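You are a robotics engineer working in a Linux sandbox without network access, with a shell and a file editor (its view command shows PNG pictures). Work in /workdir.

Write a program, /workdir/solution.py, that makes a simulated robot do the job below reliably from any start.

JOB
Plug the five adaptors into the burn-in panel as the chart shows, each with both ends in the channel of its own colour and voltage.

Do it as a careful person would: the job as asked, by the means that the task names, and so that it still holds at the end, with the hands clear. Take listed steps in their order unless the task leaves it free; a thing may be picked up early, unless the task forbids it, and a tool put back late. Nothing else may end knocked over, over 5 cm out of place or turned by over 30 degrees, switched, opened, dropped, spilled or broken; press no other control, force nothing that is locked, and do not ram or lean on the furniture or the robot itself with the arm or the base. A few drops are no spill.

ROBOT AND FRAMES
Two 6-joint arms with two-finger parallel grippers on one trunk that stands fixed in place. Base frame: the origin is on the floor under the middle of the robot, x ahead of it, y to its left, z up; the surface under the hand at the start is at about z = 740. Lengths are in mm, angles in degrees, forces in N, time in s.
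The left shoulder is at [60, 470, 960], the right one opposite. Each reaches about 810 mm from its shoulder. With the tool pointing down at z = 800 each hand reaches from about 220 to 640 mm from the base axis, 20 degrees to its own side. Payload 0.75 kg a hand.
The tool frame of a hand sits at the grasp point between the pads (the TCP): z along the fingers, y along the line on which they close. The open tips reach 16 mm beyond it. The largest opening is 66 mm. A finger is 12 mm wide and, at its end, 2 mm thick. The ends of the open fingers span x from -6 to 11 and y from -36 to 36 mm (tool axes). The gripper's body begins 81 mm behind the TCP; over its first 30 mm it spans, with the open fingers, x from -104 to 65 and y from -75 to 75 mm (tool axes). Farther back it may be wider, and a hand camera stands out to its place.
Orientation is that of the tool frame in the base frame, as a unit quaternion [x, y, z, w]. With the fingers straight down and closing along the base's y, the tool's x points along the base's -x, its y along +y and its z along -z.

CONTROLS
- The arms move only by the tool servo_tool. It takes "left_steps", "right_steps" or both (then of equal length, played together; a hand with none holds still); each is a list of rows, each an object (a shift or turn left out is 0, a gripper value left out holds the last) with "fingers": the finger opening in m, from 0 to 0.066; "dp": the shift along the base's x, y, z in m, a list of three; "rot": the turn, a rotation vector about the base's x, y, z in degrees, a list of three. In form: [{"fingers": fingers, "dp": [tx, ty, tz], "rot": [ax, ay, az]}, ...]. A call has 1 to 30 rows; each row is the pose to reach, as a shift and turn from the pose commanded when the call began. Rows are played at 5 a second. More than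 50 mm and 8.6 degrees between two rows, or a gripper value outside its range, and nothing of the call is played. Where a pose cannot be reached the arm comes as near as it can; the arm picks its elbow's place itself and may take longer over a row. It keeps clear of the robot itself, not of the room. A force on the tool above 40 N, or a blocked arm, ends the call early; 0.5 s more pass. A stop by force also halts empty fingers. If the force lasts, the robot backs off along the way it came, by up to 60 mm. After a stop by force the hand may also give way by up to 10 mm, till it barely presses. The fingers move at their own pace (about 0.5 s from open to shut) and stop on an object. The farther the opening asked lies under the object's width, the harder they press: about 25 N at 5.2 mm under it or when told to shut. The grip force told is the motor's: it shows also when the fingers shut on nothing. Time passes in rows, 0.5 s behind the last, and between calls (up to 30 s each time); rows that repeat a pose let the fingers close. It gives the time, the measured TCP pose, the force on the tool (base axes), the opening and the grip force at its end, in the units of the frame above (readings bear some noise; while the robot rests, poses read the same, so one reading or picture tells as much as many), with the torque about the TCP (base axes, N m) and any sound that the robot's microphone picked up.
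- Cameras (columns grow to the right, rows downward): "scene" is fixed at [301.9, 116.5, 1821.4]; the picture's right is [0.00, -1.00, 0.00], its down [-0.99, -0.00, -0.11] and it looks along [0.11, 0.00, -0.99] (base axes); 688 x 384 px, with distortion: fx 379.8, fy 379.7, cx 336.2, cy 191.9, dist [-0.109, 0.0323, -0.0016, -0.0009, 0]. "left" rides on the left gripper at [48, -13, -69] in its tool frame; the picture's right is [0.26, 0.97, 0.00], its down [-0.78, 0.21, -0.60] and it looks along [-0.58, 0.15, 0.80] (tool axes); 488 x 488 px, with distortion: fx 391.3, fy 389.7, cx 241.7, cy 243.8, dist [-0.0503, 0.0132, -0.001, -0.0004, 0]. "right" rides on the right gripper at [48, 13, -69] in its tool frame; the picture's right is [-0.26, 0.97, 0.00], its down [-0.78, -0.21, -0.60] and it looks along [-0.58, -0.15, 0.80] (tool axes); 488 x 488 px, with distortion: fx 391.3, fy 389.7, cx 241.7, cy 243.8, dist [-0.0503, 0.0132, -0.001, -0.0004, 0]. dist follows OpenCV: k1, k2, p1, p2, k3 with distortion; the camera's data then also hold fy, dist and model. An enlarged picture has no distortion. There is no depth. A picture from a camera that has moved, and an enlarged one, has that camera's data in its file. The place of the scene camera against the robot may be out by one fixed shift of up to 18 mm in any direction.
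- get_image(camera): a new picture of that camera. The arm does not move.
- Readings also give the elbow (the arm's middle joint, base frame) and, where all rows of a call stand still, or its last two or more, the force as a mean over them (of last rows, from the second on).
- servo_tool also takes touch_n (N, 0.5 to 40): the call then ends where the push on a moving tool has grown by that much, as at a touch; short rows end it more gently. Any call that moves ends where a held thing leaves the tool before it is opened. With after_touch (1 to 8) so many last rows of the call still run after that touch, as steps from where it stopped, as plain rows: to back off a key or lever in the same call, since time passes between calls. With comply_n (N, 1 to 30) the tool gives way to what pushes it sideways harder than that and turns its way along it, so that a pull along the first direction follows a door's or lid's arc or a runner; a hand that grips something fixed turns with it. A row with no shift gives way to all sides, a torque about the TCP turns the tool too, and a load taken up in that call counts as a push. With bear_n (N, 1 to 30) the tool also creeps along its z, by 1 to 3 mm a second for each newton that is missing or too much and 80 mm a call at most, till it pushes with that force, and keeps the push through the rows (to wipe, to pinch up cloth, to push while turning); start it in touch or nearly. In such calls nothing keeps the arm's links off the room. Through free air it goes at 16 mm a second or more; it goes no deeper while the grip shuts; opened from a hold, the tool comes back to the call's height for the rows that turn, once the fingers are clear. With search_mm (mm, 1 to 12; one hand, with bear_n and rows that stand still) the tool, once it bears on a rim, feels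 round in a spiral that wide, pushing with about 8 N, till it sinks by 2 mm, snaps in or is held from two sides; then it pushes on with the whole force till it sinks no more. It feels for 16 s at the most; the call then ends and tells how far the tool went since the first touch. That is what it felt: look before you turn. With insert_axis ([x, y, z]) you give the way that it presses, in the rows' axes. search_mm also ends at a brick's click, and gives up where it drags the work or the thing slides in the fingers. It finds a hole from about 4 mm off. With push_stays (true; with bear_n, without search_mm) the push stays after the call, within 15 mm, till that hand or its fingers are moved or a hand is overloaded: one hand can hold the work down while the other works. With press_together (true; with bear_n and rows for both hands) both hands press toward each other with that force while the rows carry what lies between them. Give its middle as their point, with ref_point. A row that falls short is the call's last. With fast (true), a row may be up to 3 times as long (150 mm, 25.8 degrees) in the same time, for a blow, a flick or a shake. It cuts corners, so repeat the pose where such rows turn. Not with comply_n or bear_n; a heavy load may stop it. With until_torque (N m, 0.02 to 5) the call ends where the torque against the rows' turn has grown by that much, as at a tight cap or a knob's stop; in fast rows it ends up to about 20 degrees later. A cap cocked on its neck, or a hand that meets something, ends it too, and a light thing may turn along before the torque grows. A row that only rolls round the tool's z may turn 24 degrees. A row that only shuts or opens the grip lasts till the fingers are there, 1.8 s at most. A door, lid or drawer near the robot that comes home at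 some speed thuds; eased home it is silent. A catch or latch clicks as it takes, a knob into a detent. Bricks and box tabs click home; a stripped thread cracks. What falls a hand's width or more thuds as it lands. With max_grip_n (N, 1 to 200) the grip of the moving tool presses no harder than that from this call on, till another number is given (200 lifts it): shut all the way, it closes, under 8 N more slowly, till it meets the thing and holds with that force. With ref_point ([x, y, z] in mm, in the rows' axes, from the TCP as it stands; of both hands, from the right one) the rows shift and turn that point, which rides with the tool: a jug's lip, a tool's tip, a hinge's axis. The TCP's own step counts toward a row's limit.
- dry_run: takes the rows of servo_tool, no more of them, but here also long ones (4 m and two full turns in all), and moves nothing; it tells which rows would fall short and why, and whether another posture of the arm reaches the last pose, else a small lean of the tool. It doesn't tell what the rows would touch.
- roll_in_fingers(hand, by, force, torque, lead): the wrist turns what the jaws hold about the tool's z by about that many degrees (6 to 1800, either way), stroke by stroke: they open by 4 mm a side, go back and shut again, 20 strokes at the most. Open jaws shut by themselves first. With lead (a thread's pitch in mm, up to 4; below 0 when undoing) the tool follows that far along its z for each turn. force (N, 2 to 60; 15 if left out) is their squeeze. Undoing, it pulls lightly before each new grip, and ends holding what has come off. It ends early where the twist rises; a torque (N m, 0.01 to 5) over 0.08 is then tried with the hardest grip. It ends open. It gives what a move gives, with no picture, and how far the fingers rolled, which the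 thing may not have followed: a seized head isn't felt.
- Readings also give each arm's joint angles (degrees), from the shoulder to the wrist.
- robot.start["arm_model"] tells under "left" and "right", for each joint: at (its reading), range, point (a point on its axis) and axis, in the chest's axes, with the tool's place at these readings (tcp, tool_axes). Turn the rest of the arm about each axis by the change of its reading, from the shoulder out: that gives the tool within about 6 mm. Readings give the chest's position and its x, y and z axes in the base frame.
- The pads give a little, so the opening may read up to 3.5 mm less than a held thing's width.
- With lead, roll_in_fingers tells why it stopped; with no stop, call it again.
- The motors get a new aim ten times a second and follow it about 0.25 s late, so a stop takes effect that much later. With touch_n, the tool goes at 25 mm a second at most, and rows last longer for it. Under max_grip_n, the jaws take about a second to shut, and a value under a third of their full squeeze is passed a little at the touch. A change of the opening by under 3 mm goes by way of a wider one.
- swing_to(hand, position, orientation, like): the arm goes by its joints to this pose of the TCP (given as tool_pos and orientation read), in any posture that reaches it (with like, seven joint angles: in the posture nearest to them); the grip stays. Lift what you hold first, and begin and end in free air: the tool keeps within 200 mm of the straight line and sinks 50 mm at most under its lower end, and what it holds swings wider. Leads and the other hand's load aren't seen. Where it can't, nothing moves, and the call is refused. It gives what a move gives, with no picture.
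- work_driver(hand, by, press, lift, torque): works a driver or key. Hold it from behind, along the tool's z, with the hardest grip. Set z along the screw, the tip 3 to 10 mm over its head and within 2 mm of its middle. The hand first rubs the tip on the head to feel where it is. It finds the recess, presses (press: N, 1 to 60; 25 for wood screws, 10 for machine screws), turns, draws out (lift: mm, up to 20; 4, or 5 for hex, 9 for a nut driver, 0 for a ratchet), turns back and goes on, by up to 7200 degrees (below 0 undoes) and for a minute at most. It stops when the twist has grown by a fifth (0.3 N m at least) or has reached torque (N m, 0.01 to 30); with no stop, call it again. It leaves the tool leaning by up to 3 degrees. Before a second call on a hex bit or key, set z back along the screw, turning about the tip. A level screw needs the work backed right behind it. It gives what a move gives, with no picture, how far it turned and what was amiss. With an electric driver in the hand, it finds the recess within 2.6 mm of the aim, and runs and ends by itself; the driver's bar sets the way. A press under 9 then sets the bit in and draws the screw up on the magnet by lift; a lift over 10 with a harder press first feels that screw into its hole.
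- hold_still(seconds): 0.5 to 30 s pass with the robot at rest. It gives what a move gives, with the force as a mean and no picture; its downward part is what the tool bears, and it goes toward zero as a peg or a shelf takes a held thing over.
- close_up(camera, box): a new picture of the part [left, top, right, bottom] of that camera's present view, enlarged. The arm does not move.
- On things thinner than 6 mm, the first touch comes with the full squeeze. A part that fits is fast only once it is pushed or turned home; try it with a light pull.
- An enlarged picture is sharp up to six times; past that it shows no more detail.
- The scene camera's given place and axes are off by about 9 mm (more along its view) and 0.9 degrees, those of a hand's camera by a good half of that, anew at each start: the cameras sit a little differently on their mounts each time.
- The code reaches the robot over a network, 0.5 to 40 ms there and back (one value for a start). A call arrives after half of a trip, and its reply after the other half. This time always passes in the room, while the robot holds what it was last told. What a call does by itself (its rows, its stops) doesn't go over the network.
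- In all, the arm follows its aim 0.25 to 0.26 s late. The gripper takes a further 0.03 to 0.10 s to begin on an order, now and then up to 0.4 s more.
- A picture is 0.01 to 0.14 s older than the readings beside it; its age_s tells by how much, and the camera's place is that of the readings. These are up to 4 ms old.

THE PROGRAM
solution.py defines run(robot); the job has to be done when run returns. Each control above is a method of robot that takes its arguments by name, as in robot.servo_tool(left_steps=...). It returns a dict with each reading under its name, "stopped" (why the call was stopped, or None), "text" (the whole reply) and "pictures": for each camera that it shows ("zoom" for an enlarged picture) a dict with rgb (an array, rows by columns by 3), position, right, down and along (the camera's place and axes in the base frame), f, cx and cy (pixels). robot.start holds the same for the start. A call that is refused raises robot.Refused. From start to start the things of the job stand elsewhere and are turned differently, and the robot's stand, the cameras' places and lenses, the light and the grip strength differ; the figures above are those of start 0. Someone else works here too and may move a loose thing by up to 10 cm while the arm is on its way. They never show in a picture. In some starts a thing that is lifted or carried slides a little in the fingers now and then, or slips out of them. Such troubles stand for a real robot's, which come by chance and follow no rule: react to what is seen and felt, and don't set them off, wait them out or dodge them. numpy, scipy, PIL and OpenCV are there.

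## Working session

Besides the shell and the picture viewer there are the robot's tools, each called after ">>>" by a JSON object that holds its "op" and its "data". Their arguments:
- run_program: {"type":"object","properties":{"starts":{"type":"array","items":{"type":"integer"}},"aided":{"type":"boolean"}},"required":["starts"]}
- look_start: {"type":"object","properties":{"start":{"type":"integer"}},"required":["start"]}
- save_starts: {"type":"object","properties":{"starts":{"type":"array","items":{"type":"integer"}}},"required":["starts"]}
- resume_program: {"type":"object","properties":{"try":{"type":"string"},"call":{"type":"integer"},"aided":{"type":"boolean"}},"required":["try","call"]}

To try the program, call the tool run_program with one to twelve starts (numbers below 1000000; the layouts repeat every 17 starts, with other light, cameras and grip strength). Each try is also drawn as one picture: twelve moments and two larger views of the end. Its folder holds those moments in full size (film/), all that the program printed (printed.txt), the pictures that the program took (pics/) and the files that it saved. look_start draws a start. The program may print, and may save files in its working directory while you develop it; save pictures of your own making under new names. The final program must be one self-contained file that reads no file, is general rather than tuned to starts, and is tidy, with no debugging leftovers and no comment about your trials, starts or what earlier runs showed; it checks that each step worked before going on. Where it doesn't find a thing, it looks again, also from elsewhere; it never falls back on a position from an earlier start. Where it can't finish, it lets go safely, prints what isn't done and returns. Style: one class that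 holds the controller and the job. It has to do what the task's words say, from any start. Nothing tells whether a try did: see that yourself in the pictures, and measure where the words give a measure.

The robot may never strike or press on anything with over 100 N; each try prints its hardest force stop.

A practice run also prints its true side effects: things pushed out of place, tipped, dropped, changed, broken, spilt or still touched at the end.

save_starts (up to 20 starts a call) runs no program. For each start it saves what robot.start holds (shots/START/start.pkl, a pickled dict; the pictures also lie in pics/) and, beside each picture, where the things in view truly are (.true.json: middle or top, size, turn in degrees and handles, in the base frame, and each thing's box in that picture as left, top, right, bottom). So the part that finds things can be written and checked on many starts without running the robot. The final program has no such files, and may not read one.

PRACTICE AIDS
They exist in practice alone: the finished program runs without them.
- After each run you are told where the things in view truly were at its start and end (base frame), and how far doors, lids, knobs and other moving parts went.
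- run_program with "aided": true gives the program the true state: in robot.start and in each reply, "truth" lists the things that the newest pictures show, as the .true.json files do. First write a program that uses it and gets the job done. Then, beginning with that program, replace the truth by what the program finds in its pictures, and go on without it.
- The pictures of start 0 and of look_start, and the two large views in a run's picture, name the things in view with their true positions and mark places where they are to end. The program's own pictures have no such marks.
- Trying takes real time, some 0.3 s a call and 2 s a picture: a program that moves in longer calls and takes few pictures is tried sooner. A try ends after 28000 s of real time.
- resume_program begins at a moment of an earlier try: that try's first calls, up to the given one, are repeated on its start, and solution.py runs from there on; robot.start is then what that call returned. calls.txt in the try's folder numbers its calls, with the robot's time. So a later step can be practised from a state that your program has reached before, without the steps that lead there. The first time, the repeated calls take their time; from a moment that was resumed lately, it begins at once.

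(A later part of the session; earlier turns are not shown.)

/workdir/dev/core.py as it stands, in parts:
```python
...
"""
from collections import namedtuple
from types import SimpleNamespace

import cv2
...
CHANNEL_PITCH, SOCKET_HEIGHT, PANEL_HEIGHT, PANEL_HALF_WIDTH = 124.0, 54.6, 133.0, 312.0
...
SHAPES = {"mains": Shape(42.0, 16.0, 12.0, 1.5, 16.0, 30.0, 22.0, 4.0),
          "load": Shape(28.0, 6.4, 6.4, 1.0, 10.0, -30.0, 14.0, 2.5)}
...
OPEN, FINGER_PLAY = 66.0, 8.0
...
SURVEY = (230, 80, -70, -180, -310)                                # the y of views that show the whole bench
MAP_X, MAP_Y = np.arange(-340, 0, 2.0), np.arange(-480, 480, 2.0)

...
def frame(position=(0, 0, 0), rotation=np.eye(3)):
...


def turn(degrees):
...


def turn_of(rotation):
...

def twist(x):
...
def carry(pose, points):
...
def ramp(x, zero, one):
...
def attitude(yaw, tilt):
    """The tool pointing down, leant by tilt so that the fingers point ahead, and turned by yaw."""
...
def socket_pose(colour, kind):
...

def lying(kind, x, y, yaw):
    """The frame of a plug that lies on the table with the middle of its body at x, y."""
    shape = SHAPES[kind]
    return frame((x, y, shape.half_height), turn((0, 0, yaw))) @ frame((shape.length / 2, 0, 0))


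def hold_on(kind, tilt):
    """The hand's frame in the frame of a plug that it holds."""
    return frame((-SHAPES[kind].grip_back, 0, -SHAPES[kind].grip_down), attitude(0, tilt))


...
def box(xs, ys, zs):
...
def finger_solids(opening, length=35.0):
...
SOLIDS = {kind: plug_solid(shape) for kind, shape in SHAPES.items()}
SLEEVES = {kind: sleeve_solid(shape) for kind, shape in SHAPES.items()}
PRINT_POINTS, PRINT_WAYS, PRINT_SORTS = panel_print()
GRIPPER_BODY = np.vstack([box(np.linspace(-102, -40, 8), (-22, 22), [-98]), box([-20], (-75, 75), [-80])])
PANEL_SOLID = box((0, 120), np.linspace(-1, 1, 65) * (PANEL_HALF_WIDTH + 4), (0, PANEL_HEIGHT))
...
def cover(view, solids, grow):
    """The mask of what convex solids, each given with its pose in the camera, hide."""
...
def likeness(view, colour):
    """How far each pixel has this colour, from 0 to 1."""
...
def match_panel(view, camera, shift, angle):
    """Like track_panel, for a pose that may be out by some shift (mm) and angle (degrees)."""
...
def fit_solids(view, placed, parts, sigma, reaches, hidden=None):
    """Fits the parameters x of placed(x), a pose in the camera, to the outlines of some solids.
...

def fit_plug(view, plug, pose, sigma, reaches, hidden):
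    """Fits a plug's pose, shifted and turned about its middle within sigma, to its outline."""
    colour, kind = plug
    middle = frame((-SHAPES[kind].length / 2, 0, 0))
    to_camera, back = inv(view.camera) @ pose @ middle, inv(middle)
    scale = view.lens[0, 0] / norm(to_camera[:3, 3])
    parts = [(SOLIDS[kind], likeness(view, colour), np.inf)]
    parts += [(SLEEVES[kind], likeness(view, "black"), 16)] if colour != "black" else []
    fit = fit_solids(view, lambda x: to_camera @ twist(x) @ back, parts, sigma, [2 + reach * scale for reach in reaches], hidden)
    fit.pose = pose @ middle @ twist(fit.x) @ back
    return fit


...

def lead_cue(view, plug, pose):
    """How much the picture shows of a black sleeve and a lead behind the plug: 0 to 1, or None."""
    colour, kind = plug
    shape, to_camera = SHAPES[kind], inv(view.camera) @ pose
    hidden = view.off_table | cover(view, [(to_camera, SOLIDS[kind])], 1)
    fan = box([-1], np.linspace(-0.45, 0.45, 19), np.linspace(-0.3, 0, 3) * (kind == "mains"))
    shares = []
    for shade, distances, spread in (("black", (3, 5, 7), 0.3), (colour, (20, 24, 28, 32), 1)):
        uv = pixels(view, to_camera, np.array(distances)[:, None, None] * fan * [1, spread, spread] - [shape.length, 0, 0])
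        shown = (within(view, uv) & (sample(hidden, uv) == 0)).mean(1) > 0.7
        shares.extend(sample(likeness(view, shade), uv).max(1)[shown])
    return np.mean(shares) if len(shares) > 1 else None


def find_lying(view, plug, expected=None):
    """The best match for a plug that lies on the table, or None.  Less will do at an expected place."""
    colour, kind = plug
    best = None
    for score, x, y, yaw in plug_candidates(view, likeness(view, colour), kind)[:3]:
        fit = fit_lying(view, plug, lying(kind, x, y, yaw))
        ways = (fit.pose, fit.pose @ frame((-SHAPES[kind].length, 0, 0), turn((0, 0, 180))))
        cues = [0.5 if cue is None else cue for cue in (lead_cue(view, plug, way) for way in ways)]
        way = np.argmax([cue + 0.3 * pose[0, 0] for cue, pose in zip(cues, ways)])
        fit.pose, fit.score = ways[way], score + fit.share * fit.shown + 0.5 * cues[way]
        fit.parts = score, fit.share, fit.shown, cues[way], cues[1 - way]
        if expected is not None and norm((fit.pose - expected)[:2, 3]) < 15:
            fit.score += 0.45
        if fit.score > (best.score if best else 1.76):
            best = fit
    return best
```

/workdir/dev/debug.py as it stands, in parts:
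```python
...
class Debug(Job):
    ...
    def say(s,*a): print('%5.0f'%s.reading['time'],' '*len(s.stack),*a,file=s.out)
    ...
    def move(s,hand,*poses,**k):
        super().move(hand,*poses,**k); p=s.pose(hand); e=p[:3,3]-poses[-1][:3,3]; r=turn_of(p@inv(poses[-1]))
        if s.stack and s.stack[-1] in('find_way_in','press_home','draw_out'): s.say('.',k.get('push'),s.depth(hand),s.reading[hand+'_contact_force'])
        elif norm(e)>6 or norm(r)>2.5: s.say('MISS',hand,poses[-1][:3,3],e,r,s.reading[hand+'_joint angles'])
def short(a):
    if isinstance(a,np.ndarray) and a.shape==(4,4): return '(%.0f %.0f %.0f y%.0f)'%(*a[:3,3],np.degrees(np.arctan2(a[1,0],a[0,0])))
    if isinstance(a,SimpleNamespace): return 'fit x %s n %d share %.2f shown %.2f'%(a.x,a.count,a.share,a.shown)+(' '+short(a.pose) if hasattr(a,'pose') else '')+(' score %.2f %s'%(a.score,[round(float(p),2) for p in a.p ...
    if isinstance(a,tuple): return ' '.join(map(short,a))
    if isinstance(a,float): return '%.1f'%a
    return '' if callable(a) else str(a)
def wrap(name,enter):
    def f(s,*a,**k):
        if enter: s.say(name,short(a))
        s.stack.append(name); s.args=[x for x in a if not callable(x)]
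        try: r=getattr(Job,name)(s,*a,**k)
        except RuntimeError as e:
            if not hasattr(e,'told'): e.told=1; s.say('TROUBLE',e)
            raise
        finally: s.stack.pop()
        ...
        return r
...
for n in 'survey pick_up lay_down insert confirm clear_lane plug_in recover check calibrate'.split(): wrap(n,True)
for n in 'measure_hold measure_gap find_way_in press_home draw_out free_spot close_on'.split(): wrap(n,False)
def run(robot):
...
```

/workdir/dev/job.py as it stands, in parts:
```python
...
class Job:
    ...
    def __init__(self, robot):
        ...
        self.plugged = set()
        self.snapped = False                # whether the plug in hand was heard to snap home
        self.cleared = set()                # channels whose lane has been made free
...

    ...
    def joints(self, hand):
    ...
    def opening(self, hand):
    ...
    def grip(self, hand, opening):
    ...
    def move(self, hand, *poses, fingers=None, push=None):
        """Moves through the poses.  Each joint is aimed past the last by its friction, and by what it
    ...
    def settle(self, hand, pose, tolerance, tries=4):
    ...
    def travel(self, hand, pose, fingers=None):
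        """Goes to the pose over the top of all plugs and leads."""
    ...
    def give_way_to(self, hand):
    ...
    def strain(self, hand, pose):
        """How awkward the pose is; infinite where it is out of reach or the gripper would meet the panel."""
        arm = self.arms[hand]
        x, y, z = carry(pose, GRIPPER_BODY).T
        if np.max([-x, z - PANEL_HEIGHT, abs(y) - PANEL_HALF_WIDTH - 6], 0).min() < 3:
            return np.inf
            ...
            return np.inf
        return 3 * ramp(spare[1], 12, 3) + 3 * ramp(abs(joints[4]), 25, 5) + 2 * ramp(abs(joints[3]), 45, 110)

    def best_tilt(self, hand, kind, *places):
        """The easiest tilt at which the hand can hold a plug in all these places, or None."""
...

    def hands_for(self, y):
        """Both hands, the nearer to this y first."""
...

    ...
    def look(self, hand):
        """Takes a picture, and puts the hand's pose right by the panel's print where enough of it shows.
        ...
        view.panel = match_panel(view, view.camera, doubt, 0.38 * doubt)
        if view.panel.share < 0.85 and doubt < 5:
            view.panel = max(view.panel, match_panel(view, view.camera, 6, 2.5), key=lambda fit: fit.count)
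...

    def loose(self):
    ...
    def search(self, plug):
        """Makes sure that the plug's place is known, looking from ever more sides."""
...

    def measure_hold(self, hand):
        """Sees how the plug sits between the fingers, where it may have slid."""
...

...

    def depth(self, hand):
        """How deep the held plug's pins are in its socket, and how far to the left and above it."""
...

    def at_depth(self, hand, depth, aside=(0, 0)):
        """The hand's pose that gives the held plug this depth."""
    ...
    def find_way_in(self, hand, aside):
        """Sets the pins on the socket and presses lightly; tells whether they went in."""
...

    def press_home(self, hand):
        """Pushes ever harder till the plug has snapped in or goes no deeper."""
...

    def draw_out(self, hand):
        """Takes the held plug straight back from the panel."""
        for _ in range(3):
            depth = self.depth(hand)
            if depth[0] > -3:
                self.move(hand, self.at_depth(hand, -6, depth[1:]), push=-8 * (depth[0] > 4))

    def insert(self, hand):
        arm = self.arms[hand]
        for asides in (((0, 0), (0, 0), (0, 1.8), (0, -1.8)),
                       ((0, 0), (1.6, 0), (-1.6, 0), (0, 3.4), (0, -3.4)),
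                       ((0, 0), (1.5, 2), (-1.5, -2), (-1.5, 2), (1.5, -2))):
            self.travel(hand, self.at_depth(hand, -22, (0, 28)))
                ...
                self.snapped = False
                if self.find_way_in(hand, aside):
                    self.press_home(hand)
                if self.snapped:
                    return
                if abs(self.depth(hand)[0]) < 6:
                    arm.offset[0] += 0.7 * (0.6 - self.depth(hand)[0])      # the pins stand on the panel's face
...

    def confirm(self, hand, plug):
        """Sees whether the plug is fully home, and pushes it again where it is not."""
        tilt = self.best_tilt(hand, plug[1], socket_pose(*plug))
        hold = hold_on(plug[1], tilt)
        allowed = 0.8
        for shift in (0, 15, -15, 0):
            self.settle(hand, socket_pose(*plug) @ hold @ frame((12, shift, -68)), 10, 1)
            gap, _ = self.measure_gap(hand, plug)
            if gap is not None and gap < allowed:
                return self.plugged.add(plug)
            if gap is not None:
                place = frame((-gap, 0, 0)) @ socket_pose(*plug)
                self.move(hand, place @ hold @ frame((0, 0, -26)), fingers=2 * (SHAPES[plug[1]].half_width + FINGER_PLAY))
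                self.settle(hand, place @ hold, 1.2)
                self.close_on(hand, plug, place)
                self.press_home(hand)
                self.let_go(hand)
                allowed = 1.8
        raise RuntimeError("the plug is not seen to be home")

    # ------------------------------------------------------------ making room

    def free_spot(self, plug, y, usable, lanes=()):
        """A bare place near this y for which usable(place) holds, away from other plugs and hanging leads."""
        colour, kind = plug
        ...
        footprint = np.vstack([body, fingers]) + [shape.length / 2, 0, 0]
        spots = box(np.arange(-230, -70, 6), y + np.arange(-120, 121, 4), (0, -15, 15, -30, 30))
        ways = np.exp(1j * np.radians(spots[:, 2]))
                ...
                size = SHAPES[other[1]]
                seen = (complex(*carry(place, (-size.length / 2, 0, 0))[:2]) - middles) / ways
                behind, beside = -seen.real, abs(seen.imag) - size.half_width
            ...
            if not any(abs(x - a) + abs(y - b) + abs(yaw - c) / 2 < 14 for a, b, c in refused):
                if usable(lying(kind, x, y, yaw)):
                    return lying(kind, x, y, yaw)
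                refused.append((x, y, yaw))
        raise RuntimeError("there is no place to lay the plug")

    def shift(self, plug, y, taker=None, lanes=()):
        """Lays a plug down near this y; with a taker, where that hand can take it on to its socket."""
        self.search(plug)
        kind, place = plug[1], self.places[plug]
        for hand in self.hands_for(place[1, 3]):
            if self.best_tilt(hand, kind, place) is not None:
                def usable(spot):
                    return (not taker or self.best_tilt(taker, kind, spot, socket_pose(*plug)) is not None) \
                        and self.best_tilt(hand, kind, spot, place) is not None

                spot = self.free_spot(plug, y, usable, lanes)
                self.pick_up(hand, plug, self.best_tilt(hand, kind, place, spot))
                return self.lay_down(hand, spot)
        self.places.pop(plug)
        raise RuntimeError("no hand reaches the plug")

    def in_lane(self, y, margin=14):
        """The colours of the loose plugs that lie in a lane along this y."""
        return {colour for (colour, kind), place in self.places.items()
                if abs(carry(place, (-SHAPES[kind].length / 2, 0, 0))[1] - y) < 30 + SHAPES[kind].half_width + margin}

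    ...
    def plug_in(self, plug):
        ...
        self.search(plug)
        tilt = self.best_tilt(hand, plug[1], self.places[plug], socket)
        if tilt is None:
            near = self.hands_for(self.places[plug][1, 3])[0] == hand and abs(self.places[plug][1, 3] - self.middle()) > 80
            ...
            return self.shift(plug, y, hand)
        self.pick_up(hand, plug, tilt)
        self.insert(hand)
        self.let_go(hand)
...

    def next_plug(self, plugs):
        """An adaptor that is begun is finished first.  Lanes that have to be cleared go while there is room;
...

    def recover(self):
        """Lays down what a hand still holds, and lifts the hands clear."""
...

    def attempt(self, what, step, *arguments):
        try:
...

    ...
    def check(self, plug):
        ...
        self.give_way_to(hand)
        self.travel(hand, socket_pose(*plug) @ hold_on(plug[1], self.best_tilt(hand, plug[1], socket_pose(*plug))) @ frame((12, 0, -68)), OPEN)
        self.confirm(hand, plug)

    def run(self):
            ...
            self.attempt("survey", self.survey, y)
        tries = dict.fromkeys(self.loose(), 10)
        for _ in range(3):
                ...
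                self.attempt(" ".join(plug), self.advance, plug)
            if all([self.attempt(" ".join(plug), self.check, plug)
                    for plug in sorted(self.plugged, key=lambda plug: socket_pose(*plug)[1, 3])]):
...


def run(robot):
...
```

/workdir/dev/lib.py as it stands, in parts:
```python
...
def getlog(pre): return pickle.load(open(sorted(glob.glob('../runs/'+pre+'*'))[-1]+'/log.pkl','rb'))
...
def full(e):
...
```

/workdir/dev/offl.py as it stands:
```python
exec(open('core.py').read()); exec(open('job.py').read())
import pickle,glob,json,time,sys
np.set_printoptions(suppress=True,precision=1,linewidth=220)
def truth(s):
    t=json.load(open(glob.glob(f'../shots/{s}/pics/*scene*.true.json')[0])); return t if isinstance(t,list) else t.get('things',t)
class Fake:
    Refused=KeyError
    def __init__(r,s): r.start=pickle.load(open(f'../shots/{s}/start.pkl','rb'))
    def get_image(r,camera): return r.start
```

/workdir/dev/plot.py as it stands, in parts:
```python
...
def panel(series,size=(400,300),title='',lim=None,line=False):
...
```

```bash
cd /workdir/dev; python - <<'E'
s=open('core.py').read()
s=s.replace('''def lying(kind, x, y, yaw):
    """The frame of a plug that lies on the table with the middle of its body at x, y."""
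    shape = SHAPES[kind]
    return frame((x, y, shape.half_height), turn((0, 0, yaw))) @ frame((shape.length / 2, 0, 0))
''','''def angles_of(pose):
    """Yaw, pitch and roll."""
    return np.degrees([np.arctan2(pose[1, 0], pose[0, 0]), -np.arcsin(pose[2, 0]), np.arctan2(pose[2, 1], pose[2, 2])])


def rolled(pose, degrees):
    return pose @ frame(rotation=turn((degrees, 0, 0)))


def middle_of(kind, pose):
    return carry(pose, (-SHAPES[kind].length / 2, 0, 0))


def lying(kind, x, y, yaw, pitch=0, roll=0, lift=0):
    """The frame of a plug that lies on the table with the middle of its body at x, y."""
    pose = rolled(frame((x, y, 0), turn((0, 0, yaw)) @ turn((0, pitch, 0))), roll) @ frame((SHAPES[kind].length / 2, 0, 0))
    return frame((0, 0, lift - carry(pose, SOLIDS[kind])[:, 2].min())) @ pose


def righted(kind, pose):
    """The same plug in the frame that is nearest to level: a barrel fits at any roll, an adaptor either way up."""
    roll = angles_of(pose)[2]
    return rolled(pose, -roll if kind == "load" else -180 * round(roll / 180))
''')
a=s.index('def fit_plug(view'); b=s.index('def lead_cue(')
s=s[:a]+'''def fit_plug(view, plug, posed, sigma, reaches, hidden):
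    """Fits posed(x), a plug's pose, to its outline, which is sought within each reach (mm) in turn."""
    colour, kind = plug
    to_camera = inv(view.camera)
    scale = view.lens[0, 0] / norm(middle_of(kind, to_camera @ posed(np.zeros(6))))
    parts = [(SOLIDS[kind], likeness(view, colour), np.inf)]
    parts += [(SLEEVES[kind], likeness(view, "black"), 16)] if colour != "black" else []
    fit = fit_solids(view, lambda x: to_camera @ posed(x), parts, sigma, [2 + reach * scale for reach in reaches], hidden)
    fit.pose = posed(fit.x)
    return fit


def fit_near(view, plug, poses, sigma, reaches, hidden):
    """The best fit of a plug that is shifted and turned, within sigma, from one of these poses."""
    middle = frame((-SHAPES[plug[1]].length / 2, 0, 0))
    if plug[1] == "load":
        poses, sigma = [rolled(pose, roll) for pose in poses for roll in (0, 45)], [*sigma[:3], 12, *sigma[4:]]
    fit = max((fit_plug(view, plug, lambda x: pose @ middle @ twist(x) @ inv(middle), sigma, reaches, hidden) for pose in poses),
              key=lambda fit: fit.count)
    fit.pose = righted(plug[1], fit.pose)
    return fit


def fit_lying(view, plug, pose):
    """Fits a plug on the table near this pose.  Its lead may have rolled it, or lie under it."""
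    kind, eye = plug[1], view.camera[:3, 3]
    middle, (yaw, _, first) = middle_of(kind, pose), angles_of(pose)
    lift = 0.3 if view.anchored else 3
    guesses = [(0, [5, 5, 10, 0.1, 12 if kind == "load" else 0.1, lift])]
    guesses += [(roll, [5, 5, 10, 4, 10, lift + 0.7]) for roll in ((45, 0) if kind == "load" else (first, 90, 20, -20, 50, -50))]
    best = None
    for roll, sigma in guesses:
        x, y, _ = eye + (middle - eye) * (middle_of(kind, lying(kind, 0, 0, 0, 0, roll))[2] - eye[2]) / (middle[2] - eye[2])
        fit = fit_plug(view, plug, lambda change: lying(kind, *(change + (x, y, yaw, 0, roll, 0))), sigma, (4, 2, 1, 0), view.off_table)
        best = fit if best is None or fit.share > best.share + 0.08 else best
        if best.share > 0.78:
            break
    best.pose = righted(kind, best.pose)
    return best


'''+s[b:]
s=s.replace('''        ways = (fit.pose, fit.pose @ frame((-SHAPES[kind].length, 0, 0), turn((0, 0, 180))))
''','''        ways = (fit.pose, fit.pose @ frame((-SHAPES[kind].length, 0, 0), turn((0, 0, 180))))
''')
open('core.py','w').write(s)
E
cat t1.py; cat > p6.py <<'E'
exec(open('lib.py').read())
import time
from multiprocessing import Pool
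def work(run):
    out=[]
    for i,e in enumerate(getlog(run)):
        if e['tag']!='measure_gap': continue
        v=full(e); plug=e['args'][1]
        f=match_panel(v,e['camera'],1.5,.6); v.camera=f.camera
        fit=fit_near(v,plug,[frame((-g,0,0))@socket_pose(*plug) for g in (0,3,6)],[3,.4,.4,1,1.5,1],(2,1,.5,0),v.fingers)
        out.append((plug,run[-1],i,-fit.pose[0,3],fit.share))
    return out
with Pool(2) as p: R=sum(p.map(work,['013_start1','013_start2','013_start4','013_start6','013_start7','013_start8']),[])
for plug in sorted(set(r[0] for r in R)): print(*plug,' '.join('%s:%.1f/%.2f'%(r[1],r[3],r[4]) for r in R if r[0]==plug)[:330])
E
python p6.py
```

```text
exec(open('offl.py').read())
for s in range(17):
    j=Job(Fake(s)); t=time.process_time(); T=[o for o in truth(s) if 'lead' not in o['name'] and 'centre' in o]
    for h in HANDS:
        j.calibrate(h); v=j.look(h); line=''
        for plug in j.loose():
            f=find_lying(v,plug)
            if f:
                sh=SHAPES[plug[1]]; c=carry(f.pose,((sh.pins-sh.length)/2,0,0))+[540,130,740]
                o=min((o for o in T if ('barrel' in o['name'])==(plug[1]=='load')),key=lambda o:norm(c-o['centre']))
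                d=norm((c-o['centre'])[:2]); dy=(np.degrees(np.arctan2(f.pose[1,0],f.pose[0,0]))-90-o['yaw']+180)%360-180
                line+=' %s%s %.2f'%(plug[0][:3],plug[1][0],f.score)+('' if d<4 and abs(dy)<7 else '!!(%s %.0f %.0f %s)'%(c[:2],d,dy,np.round(np.array(f.parts)*100)))
        print(s,h[0],j.arms[h].offset,line)
print(time.process_time()-t)
black load 1:0.4/0.59 1:-0.4/0.60 2:2.8/0.58 2:-0.3/0.57 4:-0.8/0.61 4:-0.8/0.59 6:-0.7/0.54 6:-0.1/0.58 7:4.5/0.51 7:-0.5/0.59 7:0.3/0.39 7:0.4/0.42 7:0.8/0.42 7:0.6/0.40 8:-0.1/0.58 8:-0.8/0.60 8:-0.8/0.54 8:-0.4/0.50 8:-0.5/0.54 8:0.2/0.58
black mains 1:-1.2/0.95 1:-1.2/0.95 2:-1.0/0.96 2:-1.1/0.96 4:-1.1/0.95 4:-1.1/0.96 6:-1.1/0.95 6:-1.1/0.93 7:-1.1/0.95 7:-0.7/0.95 7:-0.8/0.94 8:-1.2/0.86 8:-1.2/0.87 8:-1.2/0.86
blue load 1:-1.1/0.90 1:-0.9/0.94 2:-0.9/0.88 2:-0.7/0.92 4:-0.9/0.88 4:-0.2/0.90 6:-0.8/0.91 6:-0.8/0.92 7:-0.7/0.93 7:-0.5/0.91 7:-0.6/0.89 8:-0.7/0.91 8:-0.7/0.90 8:-0.7/0.90
blue mains 1:-0.8/0.96 1:-0.8/0.96 2:-0.7/0.96 2:-0.9/0.93 4:-1.0/0.89 4:-0.9/0.94 6:-1.1/0.97 6:-0.9/0.96 7:-0.6/0.95 7:-0.5/0.95 7:-0.5/0.95 8:-1.1/0.95 8:-1.2/0.77 8:-1.1/0.78
red load 1:-1.3/0.90 1:-1.0/0.91 2:-0.9/0.91 2:-0.9/0.91 4:-1.0/0.90 4:-0.8/0.90 6:-0.7/0.90 6:-0.8/0.88 7:-0.8/0.91 7:-0.7/0.78 7:-0.6/0.83 8:-1.2/0.88 8:-0.1/0.31 8:-0.5/0.33 8:-0.1/0.34 8:-0.1/0.34
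red mains 1:-0.8/0.96 1:-1.0/0.94 2:-1.2/0.96 2:-0.8/0.96 4:-1.0/0.95 4:-1.3/0.94 6:-0.9/0.95 6:-1.0/0.94 7:-0.9/0.96 7:-0.7/0.94 7:-0.7/0.96
white load 1:0.4/0.64 1:0.2/0.62 2:-0.4/0.57 2:-0.4/0.64 4:-0.6/0.62 4:-0.7/0.61 6:-0.5/0.63 6:-0.4/0.59 7:-0.6/0.65 7:-0.6/0.63 7:-0.6/0.61 8:-0.6/0.55 8:-0.6/0.58 8:-0.6/0.59
white mains 1:-0.5/0.58 1:-0.5/0.57 2:-0.6/0.71 2:-0.5/0.61 4:-0.7/0.59 4:-0.6/0.61 6:-0.5/0.59 6:-0.6/0.58 7:-0.6/0.65 7:-0.6/0.60 7:-0.5/0.59 8:-0.6/0.64 8:-0.4/0.61 8:-0.4/0.60
yellow load 1:-0.9/0.90 1:-0.5/0.90 2:-1.2/0.93 2:-1.2/0.89 4:-1.1/0.90 4:-1.2/0.90 6:-1.0/0.90 6:-1.2/0.90 7:-0.4/0.91 7:-0.3/0.92 7:-0.2/0.94 8:-0.9/0.95 8:-1.3/0.89 8:-0.8/0.86
yellow mains 1:-0.9/0.95 1:-1.0/0.94 2:-0.6/0.94 2:-0.6/0.94 6:-0.6/0.95 6:-0.6/0.94 7:-0.5/0.95 7:-0.7/0.96 7:-0.3/0.96 8:-0.6/0.95 8:-0.8/0.93 8:-0.7/0.95
```

```bash
cd /workdir/dev; python - <<'E'
s=open('core.py').read()
def rep(a,b,n=1):
    global s
    assert s.count(a)>=1,a
    s=s.replace(a,b)
rep('''    """The same plug in the frame that is nearest to level: a barrel fits at any roll, an adaptor either way up."""
    roll = angles_of(pose)[2]
    return rolled(pose, -roll if kind == "load" else -180 * round(roll / 180))
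''','''    """The same plug with a roll from -45 to 135 degrees: an adaptor fits either way up, a barrel at any roll."""
    roll = angles_of(pose)[2]
    return rolled(pose, -roll if kind == "load" else -180 * ((roll + 45) // 180))


def on_its_side(pose):
    return angles_of(pose)[2] > 45
''')
rep('''def hold_on(kind, tilt):
    """The hand's frame in the frame of a plug that it holds."""
    return frame((-SHAPES[kind].grip_back, 0, -SHAPES[kind].grip_down), attitude(0, tilt))
''','''def holds_on(kind, place, tilt):
    """The ways to hold a plug that lies so, each with its cost, as the hand's frame in the plug's.
    Those near this tilt are best; the steep and the reversed ones are for a plug that lies awkwardly."""
    shape, across = SHAPES[kind], rolled(np.eye(4), -90 * on_its_side(place))
    ways = [(abs(other - tilt) / 12, 0, other) for other in range(12, 43, 3)] + [(4 - other / 8, 0, other) for other in (4, -4, -12)]
    ways += [(8 + abs(other - 15) / 12, 180, other) for other in (-5, 15, 30)]
    return [(cost, across @ frame((-shape.grip_back, 0, -shape.grip_down), attitude(yaw, other))) for cost, yaw, other in sorted(ways)]


def width_in(kind, hold):
    """How wide a plug is between fingers that hold it so."""
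    return 2 * (SHAPES[kind].half_width if abs(hold[1, 1]) > 0.7 else SHAPES[kind].half_height)


def off_the_table(pose, opening):
    """The hand's pose, raised as far as the open fingers need."""
    return frame((0, 0, max(0, 0.5 - carry(pose, np.vstack(finger_solids(opening)))[:, 2].min()))) @ pose
''')
rep('''GRIPPER_BODY = np.vstack([box(np.linspace(-102, -40, 8), (-22, 22), [-98]), box([-20], (-75, 75), [-80])])''',
'''GRIPPER_BODY = np.vstack([box(np.linspace(-102, -40, 8), (-22, 22), [-98]), box([-20], (-75, 75), [-80]), box([65], (-25, 25), [-90])])''')
rep('''        best = fit if best is None or fit.share > best.share + 0.08 else best
''','''        best = fit if best is None or fit.share > max(0.55, best.share + 0.08) else best
''')
rep('''    shape, to_camera = SHAPES[kind], inv(view.camera) @ pose
    hidden = view.off_table | cover(view, [(to_camera, SOLIDS[kind])], 1)
''','''    shape, to_camera = SHAPES[kind], inv(view.camera) @ rolled(pose, -angles_of(pose)[2])
    hidden = view.off_table | cover(view, [(inv(view.camera) @ pose, SOLIDS[kind])], 1)
''')
rep('''        fit.pose, fit.score = ways[way], score''','''        fit.pose, fit.score = righted(kind, ways[way]), score''')
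rep('''def lead_cue(view''','''def filled(view, plug, pose):
    """How much of the plug's outline at this pose has its colour."""
    inside = cover(view, [(inv(view.camera) @ pose, SOLIDS[plug[1]])], 0) > view.off_table
    return likeness(view, plug[0])[inside].sum() / max(inside.sum(), 1)


def lead_cue(view''')
open('core.py','w').write(s)

s=open('job.py').read()
def between(a,b,new):
    global s
    i=s.index(a); j=s.index(b,i); s=s[:i]+new+s[j:]
rep('''        self.snapped = False                # whether''','''        self.tries = dict.fromkeys(self.loose(), 0)
        self.snapped = False                # whether''')
rep('''        if np.max([-x, z - PANEL_HEIGHT, abs(y) - PANEL_HALF_WIDTH - 6], 0).min() < 3:''','''        if z.min() < 10 or np.max([-x, z - PANEL_HEIGHT, abs(y) - PANEL_HALF_WIDTH - 6], 0).min() < 3:''')
rep('''out of reach or the gripper would meet the panel."""''','''out of reach or the gripper would meet the bench."""''')
rep('''+ 2 * ramp(abs(joints[3]), 45, 110)
''','''+ 2 * ramp(abs(joints[3]), 45, 110) + ramp(z.min(), 30, 10)
''')
between('    def best_tilt(','    def hands_for','''    def best_hold(self, hand, plug, *places):
        """The easiest way for the hand to hold the plug in all these places, or None.  It differs from try to try."""
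        best = (np.inf, None)
        for cost, hold in holds_on(plug[1], places[0], (25, 25, 15, 34)[self.tries[plug] % 4]):
            for place in places:
                if cost < best[0]:
                    cost += self.strain(hand, place @ hold)
            best = (cost, hold) if cost < best[0] else best
        return best[1]

''')
rep('''key=lambda fit: fit.count)
        view.anchored = view.panel.count >= min(25, 8 * doubt) and view.panel.share > 0.6''','''key=lambda fit: fit.score)
        view.anchored = view.panel.count >= min(25, 8 * doubt) and view.panel.share > 0.68''')
rep('''        if view.panel.share < 0.85 and doubt < 5:''','''        if view.panel.share < 0.9 and doubt < 5:''')
between('    def measure_hold(','    def depth(','''    def fit_at_socket(self, view, plug, poses, sigma, reaches):
        """A black plug cannot be told from the dark ring of its socket, so that ring is left out."""
        ring = [(inv(view.camera) @ socket_pose(*plug), box([0], (-9, 9), (-9, 9)))] * (plug == ("black", "load"))
        return fit_near(view, plug, poses, sigma, reaches, view.fingers | cover(view, ring, 2))

    def measure_hold(self, hand):
        """Sees how the plug sits between the fingers, where it may have slid."""
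        arm, view = self.arms[hand], self.look(hand)
        colour, kind = arm.plug
        askew = kind == "mains" and self.opening(hand) > width_in(kind, arm.held) - 0.4
        sigma = [3, 2, 3, 6, 4, 4] if askew else [3, 0.4, 3, 0.5, 4, 0.5]
        fits = [self.fit_at_socket(view, arm.plug, [self.pose(hand) @ arm.held], sigma, reaches)
                for reaches in ((1.5, 1, 0.5, 0), (7, 5, 3, 2, 1, 0.5, 0))]
        fit = fits[fits[1].count > fits[0].count + 2]
        if fit.share > (0.35 if colour == "white" else 0.55):
            arm.held = inv(self.pose(hand)) @ fit.pose
        return fit

    def measure_gap(self, hand, plug):
        """How far the plug stands out from home, or None where it does not show in its socket."""
        view = self.look(hand)
        home, out = (self.fit_at_socket(view, plug, [frame((-gap, 0, 0)) @ socket_pose(*plug) for gap in gaps],
                                        [3, 0.4, 0.4, 1, 1.5, 1], (2, 1, 0.5, 0)) for gaps in ([0], [3, 6]))
        fit = out if out.count > home.count + 2 else home
        return (-fit.pose[0, 3] if view.anchored and fit.share > 0.4 else None), fit

    # ------------------------------------------------------------ handling a plug

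    def close_on(self, hand, plug, place, hold):
        """Shuts the fingers, and takes the plug to lie square between them."""
        arm, width = self.arms[hand], width_in(plug[1], hold)
        self.grip(hand, 0)
        if not width - 3.6 < self.opening(hand) < width + 5:
            shut_to = self.opening(hand)
            self.grip(hand, min(OPEN, max(width, shut_to) + 2 * FINGER_PLAY))
            raise RuntimeError(f"the fingers shut to {shut_to} mm, not on the plug")
        miss = inv(place @ hold) @ self.pose(hand)
        arm.plug, arm.held = plug, inv(hold @ twist(np.r_[miss[:3, 3], turn_of(miss)] * [1, 0, 1, 0, 1, 0]))
        self.hints[plug], self.snapped = place[1, 3], False

    def pick_up(self, hand, plug, hold):
        kind, width = plug[1], width_in(plug[1], hold)
        self.give_way_to(hand)
        expected = self.places.pop(plug)
        self.hints[plug] = expected[1, 3]
        for aside in (0, 20, -20):
            self.travel(hand, expected @ hold @ frame((12, aside, -68)), OPEN)
            if found := find_lying(self.look(hand), plug, expected):
                break
        else:
            raise RuntimeError("the plug is not where it was")
        place = self.places[plug] = found.pose
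        if norm((place - expected)[:2, 3]) > 25 or on_its_side(place) != on_its_side(expected) or self.strain(hand, place @ hold) == np.inf:
            raise RuntimeError("the plug has moved")
        self.move(hand, place @ hold @ frame((0, 0, -26)), fingers=width + 2 * FINGER_PLAY)
        view = self.look(hand)
        found = fit_lying(view, plug, self.places.pop(plug))
        if found.share < 0.4 and filled(view, plug, found.pose) < 0.7 or norm(turn_of(inv(place) @ found.pose)) > 40:
            raise RuntimeError("the plug has moved")
        self.settle(hand, off_the_table(found.pose @ hold, width + 2 * FINGER_PLAY), (2, 2, 1.3))
        self.close_on(hand, plug, found.pose, hold)
        if self.opening(hand) > width + (1.5 if kind == "load" else -0.15) and self.tries[plug] % 3:
            raise RuntimeError("the plug does not lie square between the fingers")

    def let_go(self, hand):
        """Opens the fingers, and draws back to where the camera sees the plug."""
        arm = self.arms[hand]
        width, arm.plug = width_in(arm.plug[1], arm.held), None
        self.grip(hand, width + 2 * FINGER_PLAY)
        self.move(hand, self.pose(hand) @ frame((0, 0, -30)), self.pose(hand) @ frame((12, 0, -68)), fingers=OPEN)

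    def lay_down(self, hand, place):
        arm = self.arms[hand]
        plug = arm.plug
        self.travel(hand, frame((0, 0, 22)) @ place @ inv(arm.held))
        if abs(arm.held[1, 1]) > 0.7:
            self.measure_hold(hand)
        goal = off_the_table(place @ inv(arm.held), width_in(plug[1], arm.held) + 2 * FINGER_PLAY)
        self.move(hand, frame((0, 0, 6)) @ goal)
        self.settle(hand, goal, (5, 5, 1.5), 2)
        self.hints[plug] = place[1, 3]
        self.let_go(hand)
        if found := find_lying(self.look(hand), plug, place):
            self.places[plug] = found.pose

''')
between('    def press_home(','    def draw_out','''    def press(self, hand, forces, limit, till_snap):
        """Pushes ever harder, till the force read reaches the limit or the plug goes no deeper."""
        pins, entry = SHAPES[self.arms[hand].plug[1]].pins, self.depth(hand)
        for force in forces:
            before = self.depth(hand)[0]
            self.move(hand, self.at_depth(hand, before + (np.clip(pins + 1 - before, 1, 4) if till_snap else 1), entry[1:]), push=force)
            depth = self.depth(hand)
            skated, stalled = norm((depth - entry)[1:]) > 3.5, force > 20 and depth[0] < before + 0.4
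            if till_snap and self.snapped or skated or stalled or norm(self.reading[hand + "_contact_force"]) > limit:
                break
        self.move(hand, self.pose(hand), push=1)

    def press_home(self, hand):
        self.press(hand, (10, 13, 16, 19, 21, 23, 25), 31, True)

    def seat(self, hand):
        """Takes a new grip, which frees the plug of any twist from the fingers, and pushes it to its stop."""
        self.grip(hand, self.opening(hand) + 6)
        self.grip(hand, 0)
        self.press(hand, (8, 11, 14), 26, False)

''')
rep('''                if self.find_way_in(hand, aside):
                    self.press_home(hand)
                if self.snapped:
                    return
''','''                if self.find_way_in(hand, aside) and not self.snapped:
                    self.press_home(hand)
                if self.snapped:
                    self.plugged.add(arm.plug)
                    return self.seat(hand)
''')
between('    def confirm(','    # ------------------------------------------------------------ making room','''    def confirm(self, hand, plug):
        """Sees that the plug is fully home.  Where the pictures leave a doubt, it is gripped and pushed again."""
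        socket = socket_pose(*plug)
        hold, gaps = self.best_hold(hand, plug, socket), []
        for aside in (0, 15, -15):
            self.settle(hand, socket @ hold @ frame((12, aside, -68)), 10, 1)
            gap, _ = self.measure_gap(hand, plug)
            if gap is not None and gap < 0:
                return
            gaps += [] if gap is None else [gap]
        self.plugged.discard(plug)
        self.hints[plug] = socket[1, 3]
        place = frame((-min(gaps, default=0), 0, 0)) @ socket
        self.move(hand, place @ hold @ frame((0, 0, -26)), fingers=width_in(plug[1], hold) + 2 * FINGER_PLAY)
        self.look(hand)
        self.settle(hand, place @ hold, 1.2)
        self.close_on(hand, plug, place, hold)
        self.plugged.add(plug)
        if min(gaps, default=0) > 1.5:
            self.press_home(hand)
        self.seat(hand)
        self.let_go(hand)

''')
rep('''    def free_spot(self, plug, y, usable, lanes=()):
        """A bare place near this y for which usable(place) holds, away from other plugs and hanging leads."""''','''    def free_spot(self, plug, y, usable, lanes=(), yaws=(0, -15, 15, -30, 30), roll=0):
        """A bare place near this y for which usable(place) holds, away from other plugs and hanging leads; or None."""''')
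rep('''np.arange(-120, 121, 4), (0, -15, 15, -30, 30))''','''np.arange(-120, 121, 4), yaws)''')
rep('''                seen = (complex(*carry(place, (-size.length / 2, 0, 0))[:2]) - middles) / ways''','''                seen = (complex(*middle_of(other[1], place)[:2]) - middles) / ways''')
rep('''                if usable(lying(kind, x, y, yaw)):
                    return lying(kind, x, y, yaw)
                refused.append((x, y, yaw))
        raise RuntimeError("there is no place to lay the plug")
''','''                if usable(spot := lying(kind, x, y, yaw, 0, roll)):
                    return spot
                refused.append((x, y, yaw))
        return None
''')
between('    def shift(','    def in_lane','''    def shift(self, plug, y, taker=None, lanes=()):
        """Lays a plug down near this y; with a taker, where that hand can take it on to its socket.
        An adaptor on its side is laid down rolled so far that it tips flat."""
        self.search(plug)
        place = self.places[plug]
        rolls = sorted((42, 138), reverse=self.tries[plug] % 2 == 0) if on_its_side(place) else [0]
        hands = [hand for hand in self.hands_for(place[1, 3]) if self.best_hold(hand, plug, place) is not None]
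        for yaws, wanted_by in (((0, -15, 15, -30, 30), taker), ((0, -30, 30, -60, 60), None), ((-85, 85), None)):
            for hand, roll in product(hands, rolls):
                def usable(spot):
                    return (not wanted_by or self.best_hold(wanted_by, plug, rolled(spot, -roll), socket_pose(*plug)) is not None) \\
                        and self.best_hold(hand, plug, place, spot) is not None

                if (spot := self.free_spot(plug, y, usable, lanes, yaws, roll)) is not None:
                    self.pick_up(hand, plug, self.best_hold(hand, plug, place, spot))
                    return self.lay_down(hand, spot)
        self.places.pop(plug)
        raise RuntimeError("no hand can move the plug from where it lies")

''')
rep('''if abs(carry(place, (-SHAPES[kind].length / 2, 0, 0))[1] - y) < 30''','''if abs(middle_of(kind, place)[1] - y) < 30''')
rep('''        tilt = self.best_tilt(hand, plug[1], self.places[plug], socket)
        if tilt is None:''','''        hold = self.best_hold(hand, plug, self.places[plug], socket)
        if hold is None:''')
rep('''        self.pick_up(hand, plug, tilt)
        self.insert''','''        self.pick_up(hand, plug, hold)
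        self.insert''')
between('    def recover(','    def attempt','''    def put_away(self, hand):
        """Frees the hand of its plug: where that is home it stays, else it is laid on the table."""
        arm = self.arms[hand]
        if self.snapped or arm.plug in self.plugged:
            self.plugged.add(arm.plug)
            return self.let_go(hand)
        if self.pose(hand)[0, 3] > -50 and self.pose(hand)[2, 3] > 35:
            self.draw_out(hand)
        roll = 0 if abs(arm.held[1, 1]) > 0.7 else 90
        spot = self.free_spot(arm.plug, self.pose(hand)[1, 3], lambda spot: self.strain(hand, spot @ inv(arm.held)) < np.inf,
                              yaws=(0, -30, 30, -85, 85, 180), roll=roll)
        if spot is None:
            spot = lying(arm.plug[1], *middle_of(arm.plug[1], self.pose(hand) @ arm.held)[:2], angles_of(self.pose(hand) @ arm.held)[0], 0, roll)
        self.lay_down(hand, spot)

    def recover(self):
        """Frees the hands and lifts them clear."""
        for hand, arm in self.arms.items():
            for _ in range(3):
                try:
                    if arm.plug:
                        self.put_away(hand)
                    if self.pose(hand)[2, 3] < 60:
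                        self.move(hand, self.pose(hand) @ frame((0, 0, -68)))
                    break
                except (RuntimeError, self.robot.Refused) as trouble:
                    print(f"{hand} hand: {trouble}")

''')
rep('''        self.travel(hand, socket_pose(*plug) @ hold_on(plug[1], self.best_tilt(hand, plug[1], socket_pose(*plug))) @ frame((12, 0, -68)), OPEN)''',
'''        self.travel(hand, socket_pose(*plug) @ self.best_hold(hand, plug, socket_pose(*plug)) @ frame((12, 0, -68)), OPEN)''')
between('        tries = dict.fromkeys','            if all([self.attempt','''        for _ in range(3):
            while plugs := [plug for plug in self.loose() if self.tries[plug] < TRIES]:
                missing = [plug for plug in plugs if plug not in self.places]
                if missing:
                    self.tries[missing[0]] += 0 if self.attempt(" ".join(missing[0]), self.search, missing[0]) else 5
                    continue
                plug = self.next_plug(plugs)
                self.tries[plug] += 1
                self.attempt(" ".join(plug), self.advance, plug)
''')
open('job.py','w').write(s)
s=open('core.py').read()
rep('from collections import namedtuple\n','from collections import namedtuple\nfrom itertools import product\n')
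rep('MAP_X, MAP_Y =','TRIES = 14                                                         # at each plug\nMAP_X, MAP_Y =')
open('core.py','w').write(s)
s=open('debug.py').read()
rep("'find_way_in','press_home','draw_out'","'find_way_in','press_home','draw_out','seat'")
rep("find_way_in press_home draw_out free_spot","find_way_in press_home seat draw_out free_spot")
rep('''return '(%.0f %.0f %.0f y%.0f)'%(*a[:3,3],np.degrees(np.arctan2(a[1,0],a[0,0])))''','''return '(%.0f %.0f %.0f y%.0f'%(*a[:3,3],angles_of(a)[0])+(' p%.0f r%.0f)'%tuple(angles_of(a)[1:]) if norm(angles_of(a)[1:])>3 else ')')''')
rep("if enter: s.say(name,short(a))","if enter: s.say(name,short(a) if name!='pick_up' else short(a[:2])+' %.0f'%np.degrees(np.arctan2(a[2][0,2],norm(a[2][1:3,2]))))")
open('debug.py','w').write(s)
E
cat offl.py; python t1.py
```

```text
exec(open('core.py').read()); exec(open('job.py').read())
import pickle,glob,json,time,sys
np.set_printoptions(suppress=True,precision=1,linewidth=220)
def truth(s):
    t=json.load(open(glob.glob(f'../shots/{s}/pics/*scene*.true.json')[0])); return t if isinstance(t,list) else t.get('things',t)
class Fake:
    Refused=KeyError
    def __init__(r,s): r.start=pickle.load(open(f'../shots/{s}/start.pkl','rb'))
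    def get_image(r,camera): return r.start
0 l [-540.  -132.3 -740.3]  blul 2.31
0 r [-539.6 -127.3 -743. ]  blam 2.07 blal 2.04 yelm 2.24 yell 2.11
1 l [-542.6 -137.6 -740.7]  whim 2.35 whil 2.29 blum 2.22 blul 2.19 blam 1.92 blal 1.99 redm 2.18 redl 2.07
1 r [-541.8 -134.8 -736.9]  blam 2.17 blal 2.13 yelm 2.29 redl 2.17
2 l [-538.4 -124.9 -739.8]  whim 2.32 whil 2.23 blum 2.22 blul 2.18 redm 2.31 redl 2.16
2 r [-537.5 -132.5 -742.4]  blam 1.83 blal 1.94 yelm 2.30 yell 2.09
3 l [-541.9 -129.9 -740.7]  whim 2.33 whil 2.22 blum 2.26 blul 2.21 redm 1.92
3 r [-544.5 -124.8 -736.8]  blam 2.23 blal 2.09 yelm 2.35 redl 2.24
4 l [-539.3 -132.5 -740.3]  blum 2.28 blul 2.20 redm 2.22
4 r [-543.3 -130.2 -738.8]  blam 1.92 blal 2.06 yelm 2.35 yell 2.08
5 l [-541.7 -127.4 -740.2]  whim 2.37 whil 2.13 blum 2.24 blul 2.11 redm 2.05 redl 2.20
5 r [-540.  -131.7 -737.2]  blam 2.10 blal 2.09 yelm 2.27 yell 2.21
6 l [-542.3 -127.  -738.8]  whim 2.37 whil 2.24 blum 2.28 blul 2.20 blal 2.02 redm 2.18 redl 2.21
6 r [-540.9 -129.  -741.2]  blam 2.00 blal 2.21 yelm 2.37 yell 2.26
7 l [-540.4 -135.8 -739.6]  blum 2.23 blul 2.14
7 r [-535.6 -136.4 -741.9]  blam 1.84 blal 2.16 yelm 2.36 yell 2.16
8 l [-541.9 -130.1 -739.8]  whim 2.34 whil 2.25 blum 2.25 blul 2.17 redm 2.26
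8 r [-540.6 -131.6 -739.2]  blam 2.01 blal 2.18 yelm 2.39 yell 2.26
9 l [-535.3 -130.8 -742.1]  whim 2.33 whil 2.24 blum 2.27 blul 2.20 redm 2.21
9 r [-541.1 -125.5 -741.6]  blal 2.17 yelm 2.37 yell 2.33
10 l [-541.1 -125.7 -740.1]  whim 2.34 whil 2.24 blum 2.20 blul 2.13 redm 2.22 redl 2.25
10 r [-543.5 -129.6 -740.4]  blam 2.11 blal 2.06 yelm 2.13
11 l [-539.  -127.6 -740.6]  whim 2.24 whil 2.08 blum 2.29 blul 2.26 redm 2.27
11 r [-546.9 -121.7 -737.6]  blam 1.94 blal 2.17 yelm 2.25 yell 2.15
12 l [-543.6 -133.  -739.5]  whim 2.30 whil 2.25 blum 2.24 blul 2.19 redm 2.28 redl 2.21
12 r [-541.8 -140.8 -736.8]  blam 1.96 blal 2.03 yelm 2.28 yell 2.22
13 l [-537.3 -126.9 -740.3]  whim 2.32 whil 2.20 blum 2.28 blul 2.17 redl 1.79
13 r [-541.2 -133.6 -739.1]  blam 1.91 blal 1.95 yelm 2.36 yell 2.26
14 l [-543.8 -129.5 -739. ]  whim 2.35 whil 2.19 blum 2.25 blul 2.30 redl 2.12
14 r [-540.4 -125.2 -740.5]  blam 2.03 blal 2.16 yelm 2.31 yell 2.05 redl 2.18
15 l [-540.7 -131.3 -740. ]  whim 2.35 whil 2.09 blum 2.24 blul 2.33 redm 2.27 redl 2.16
15 r [-540.3 -140.4 -738.2]  blam 2.12 blal 2.05 yelm 2.34 yell 2.13
16 l [-540.5 -128.4 -739.9]  whim 2.30 whil 2.21 blum 2.25 blul 2.24 redm 1.81
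16 r [-539.9 -126.5 -741.2]  blam 2.03 blal 2.15 yelm 2.28 yell 1.79 redl 2.18
2.6462700620000064
```

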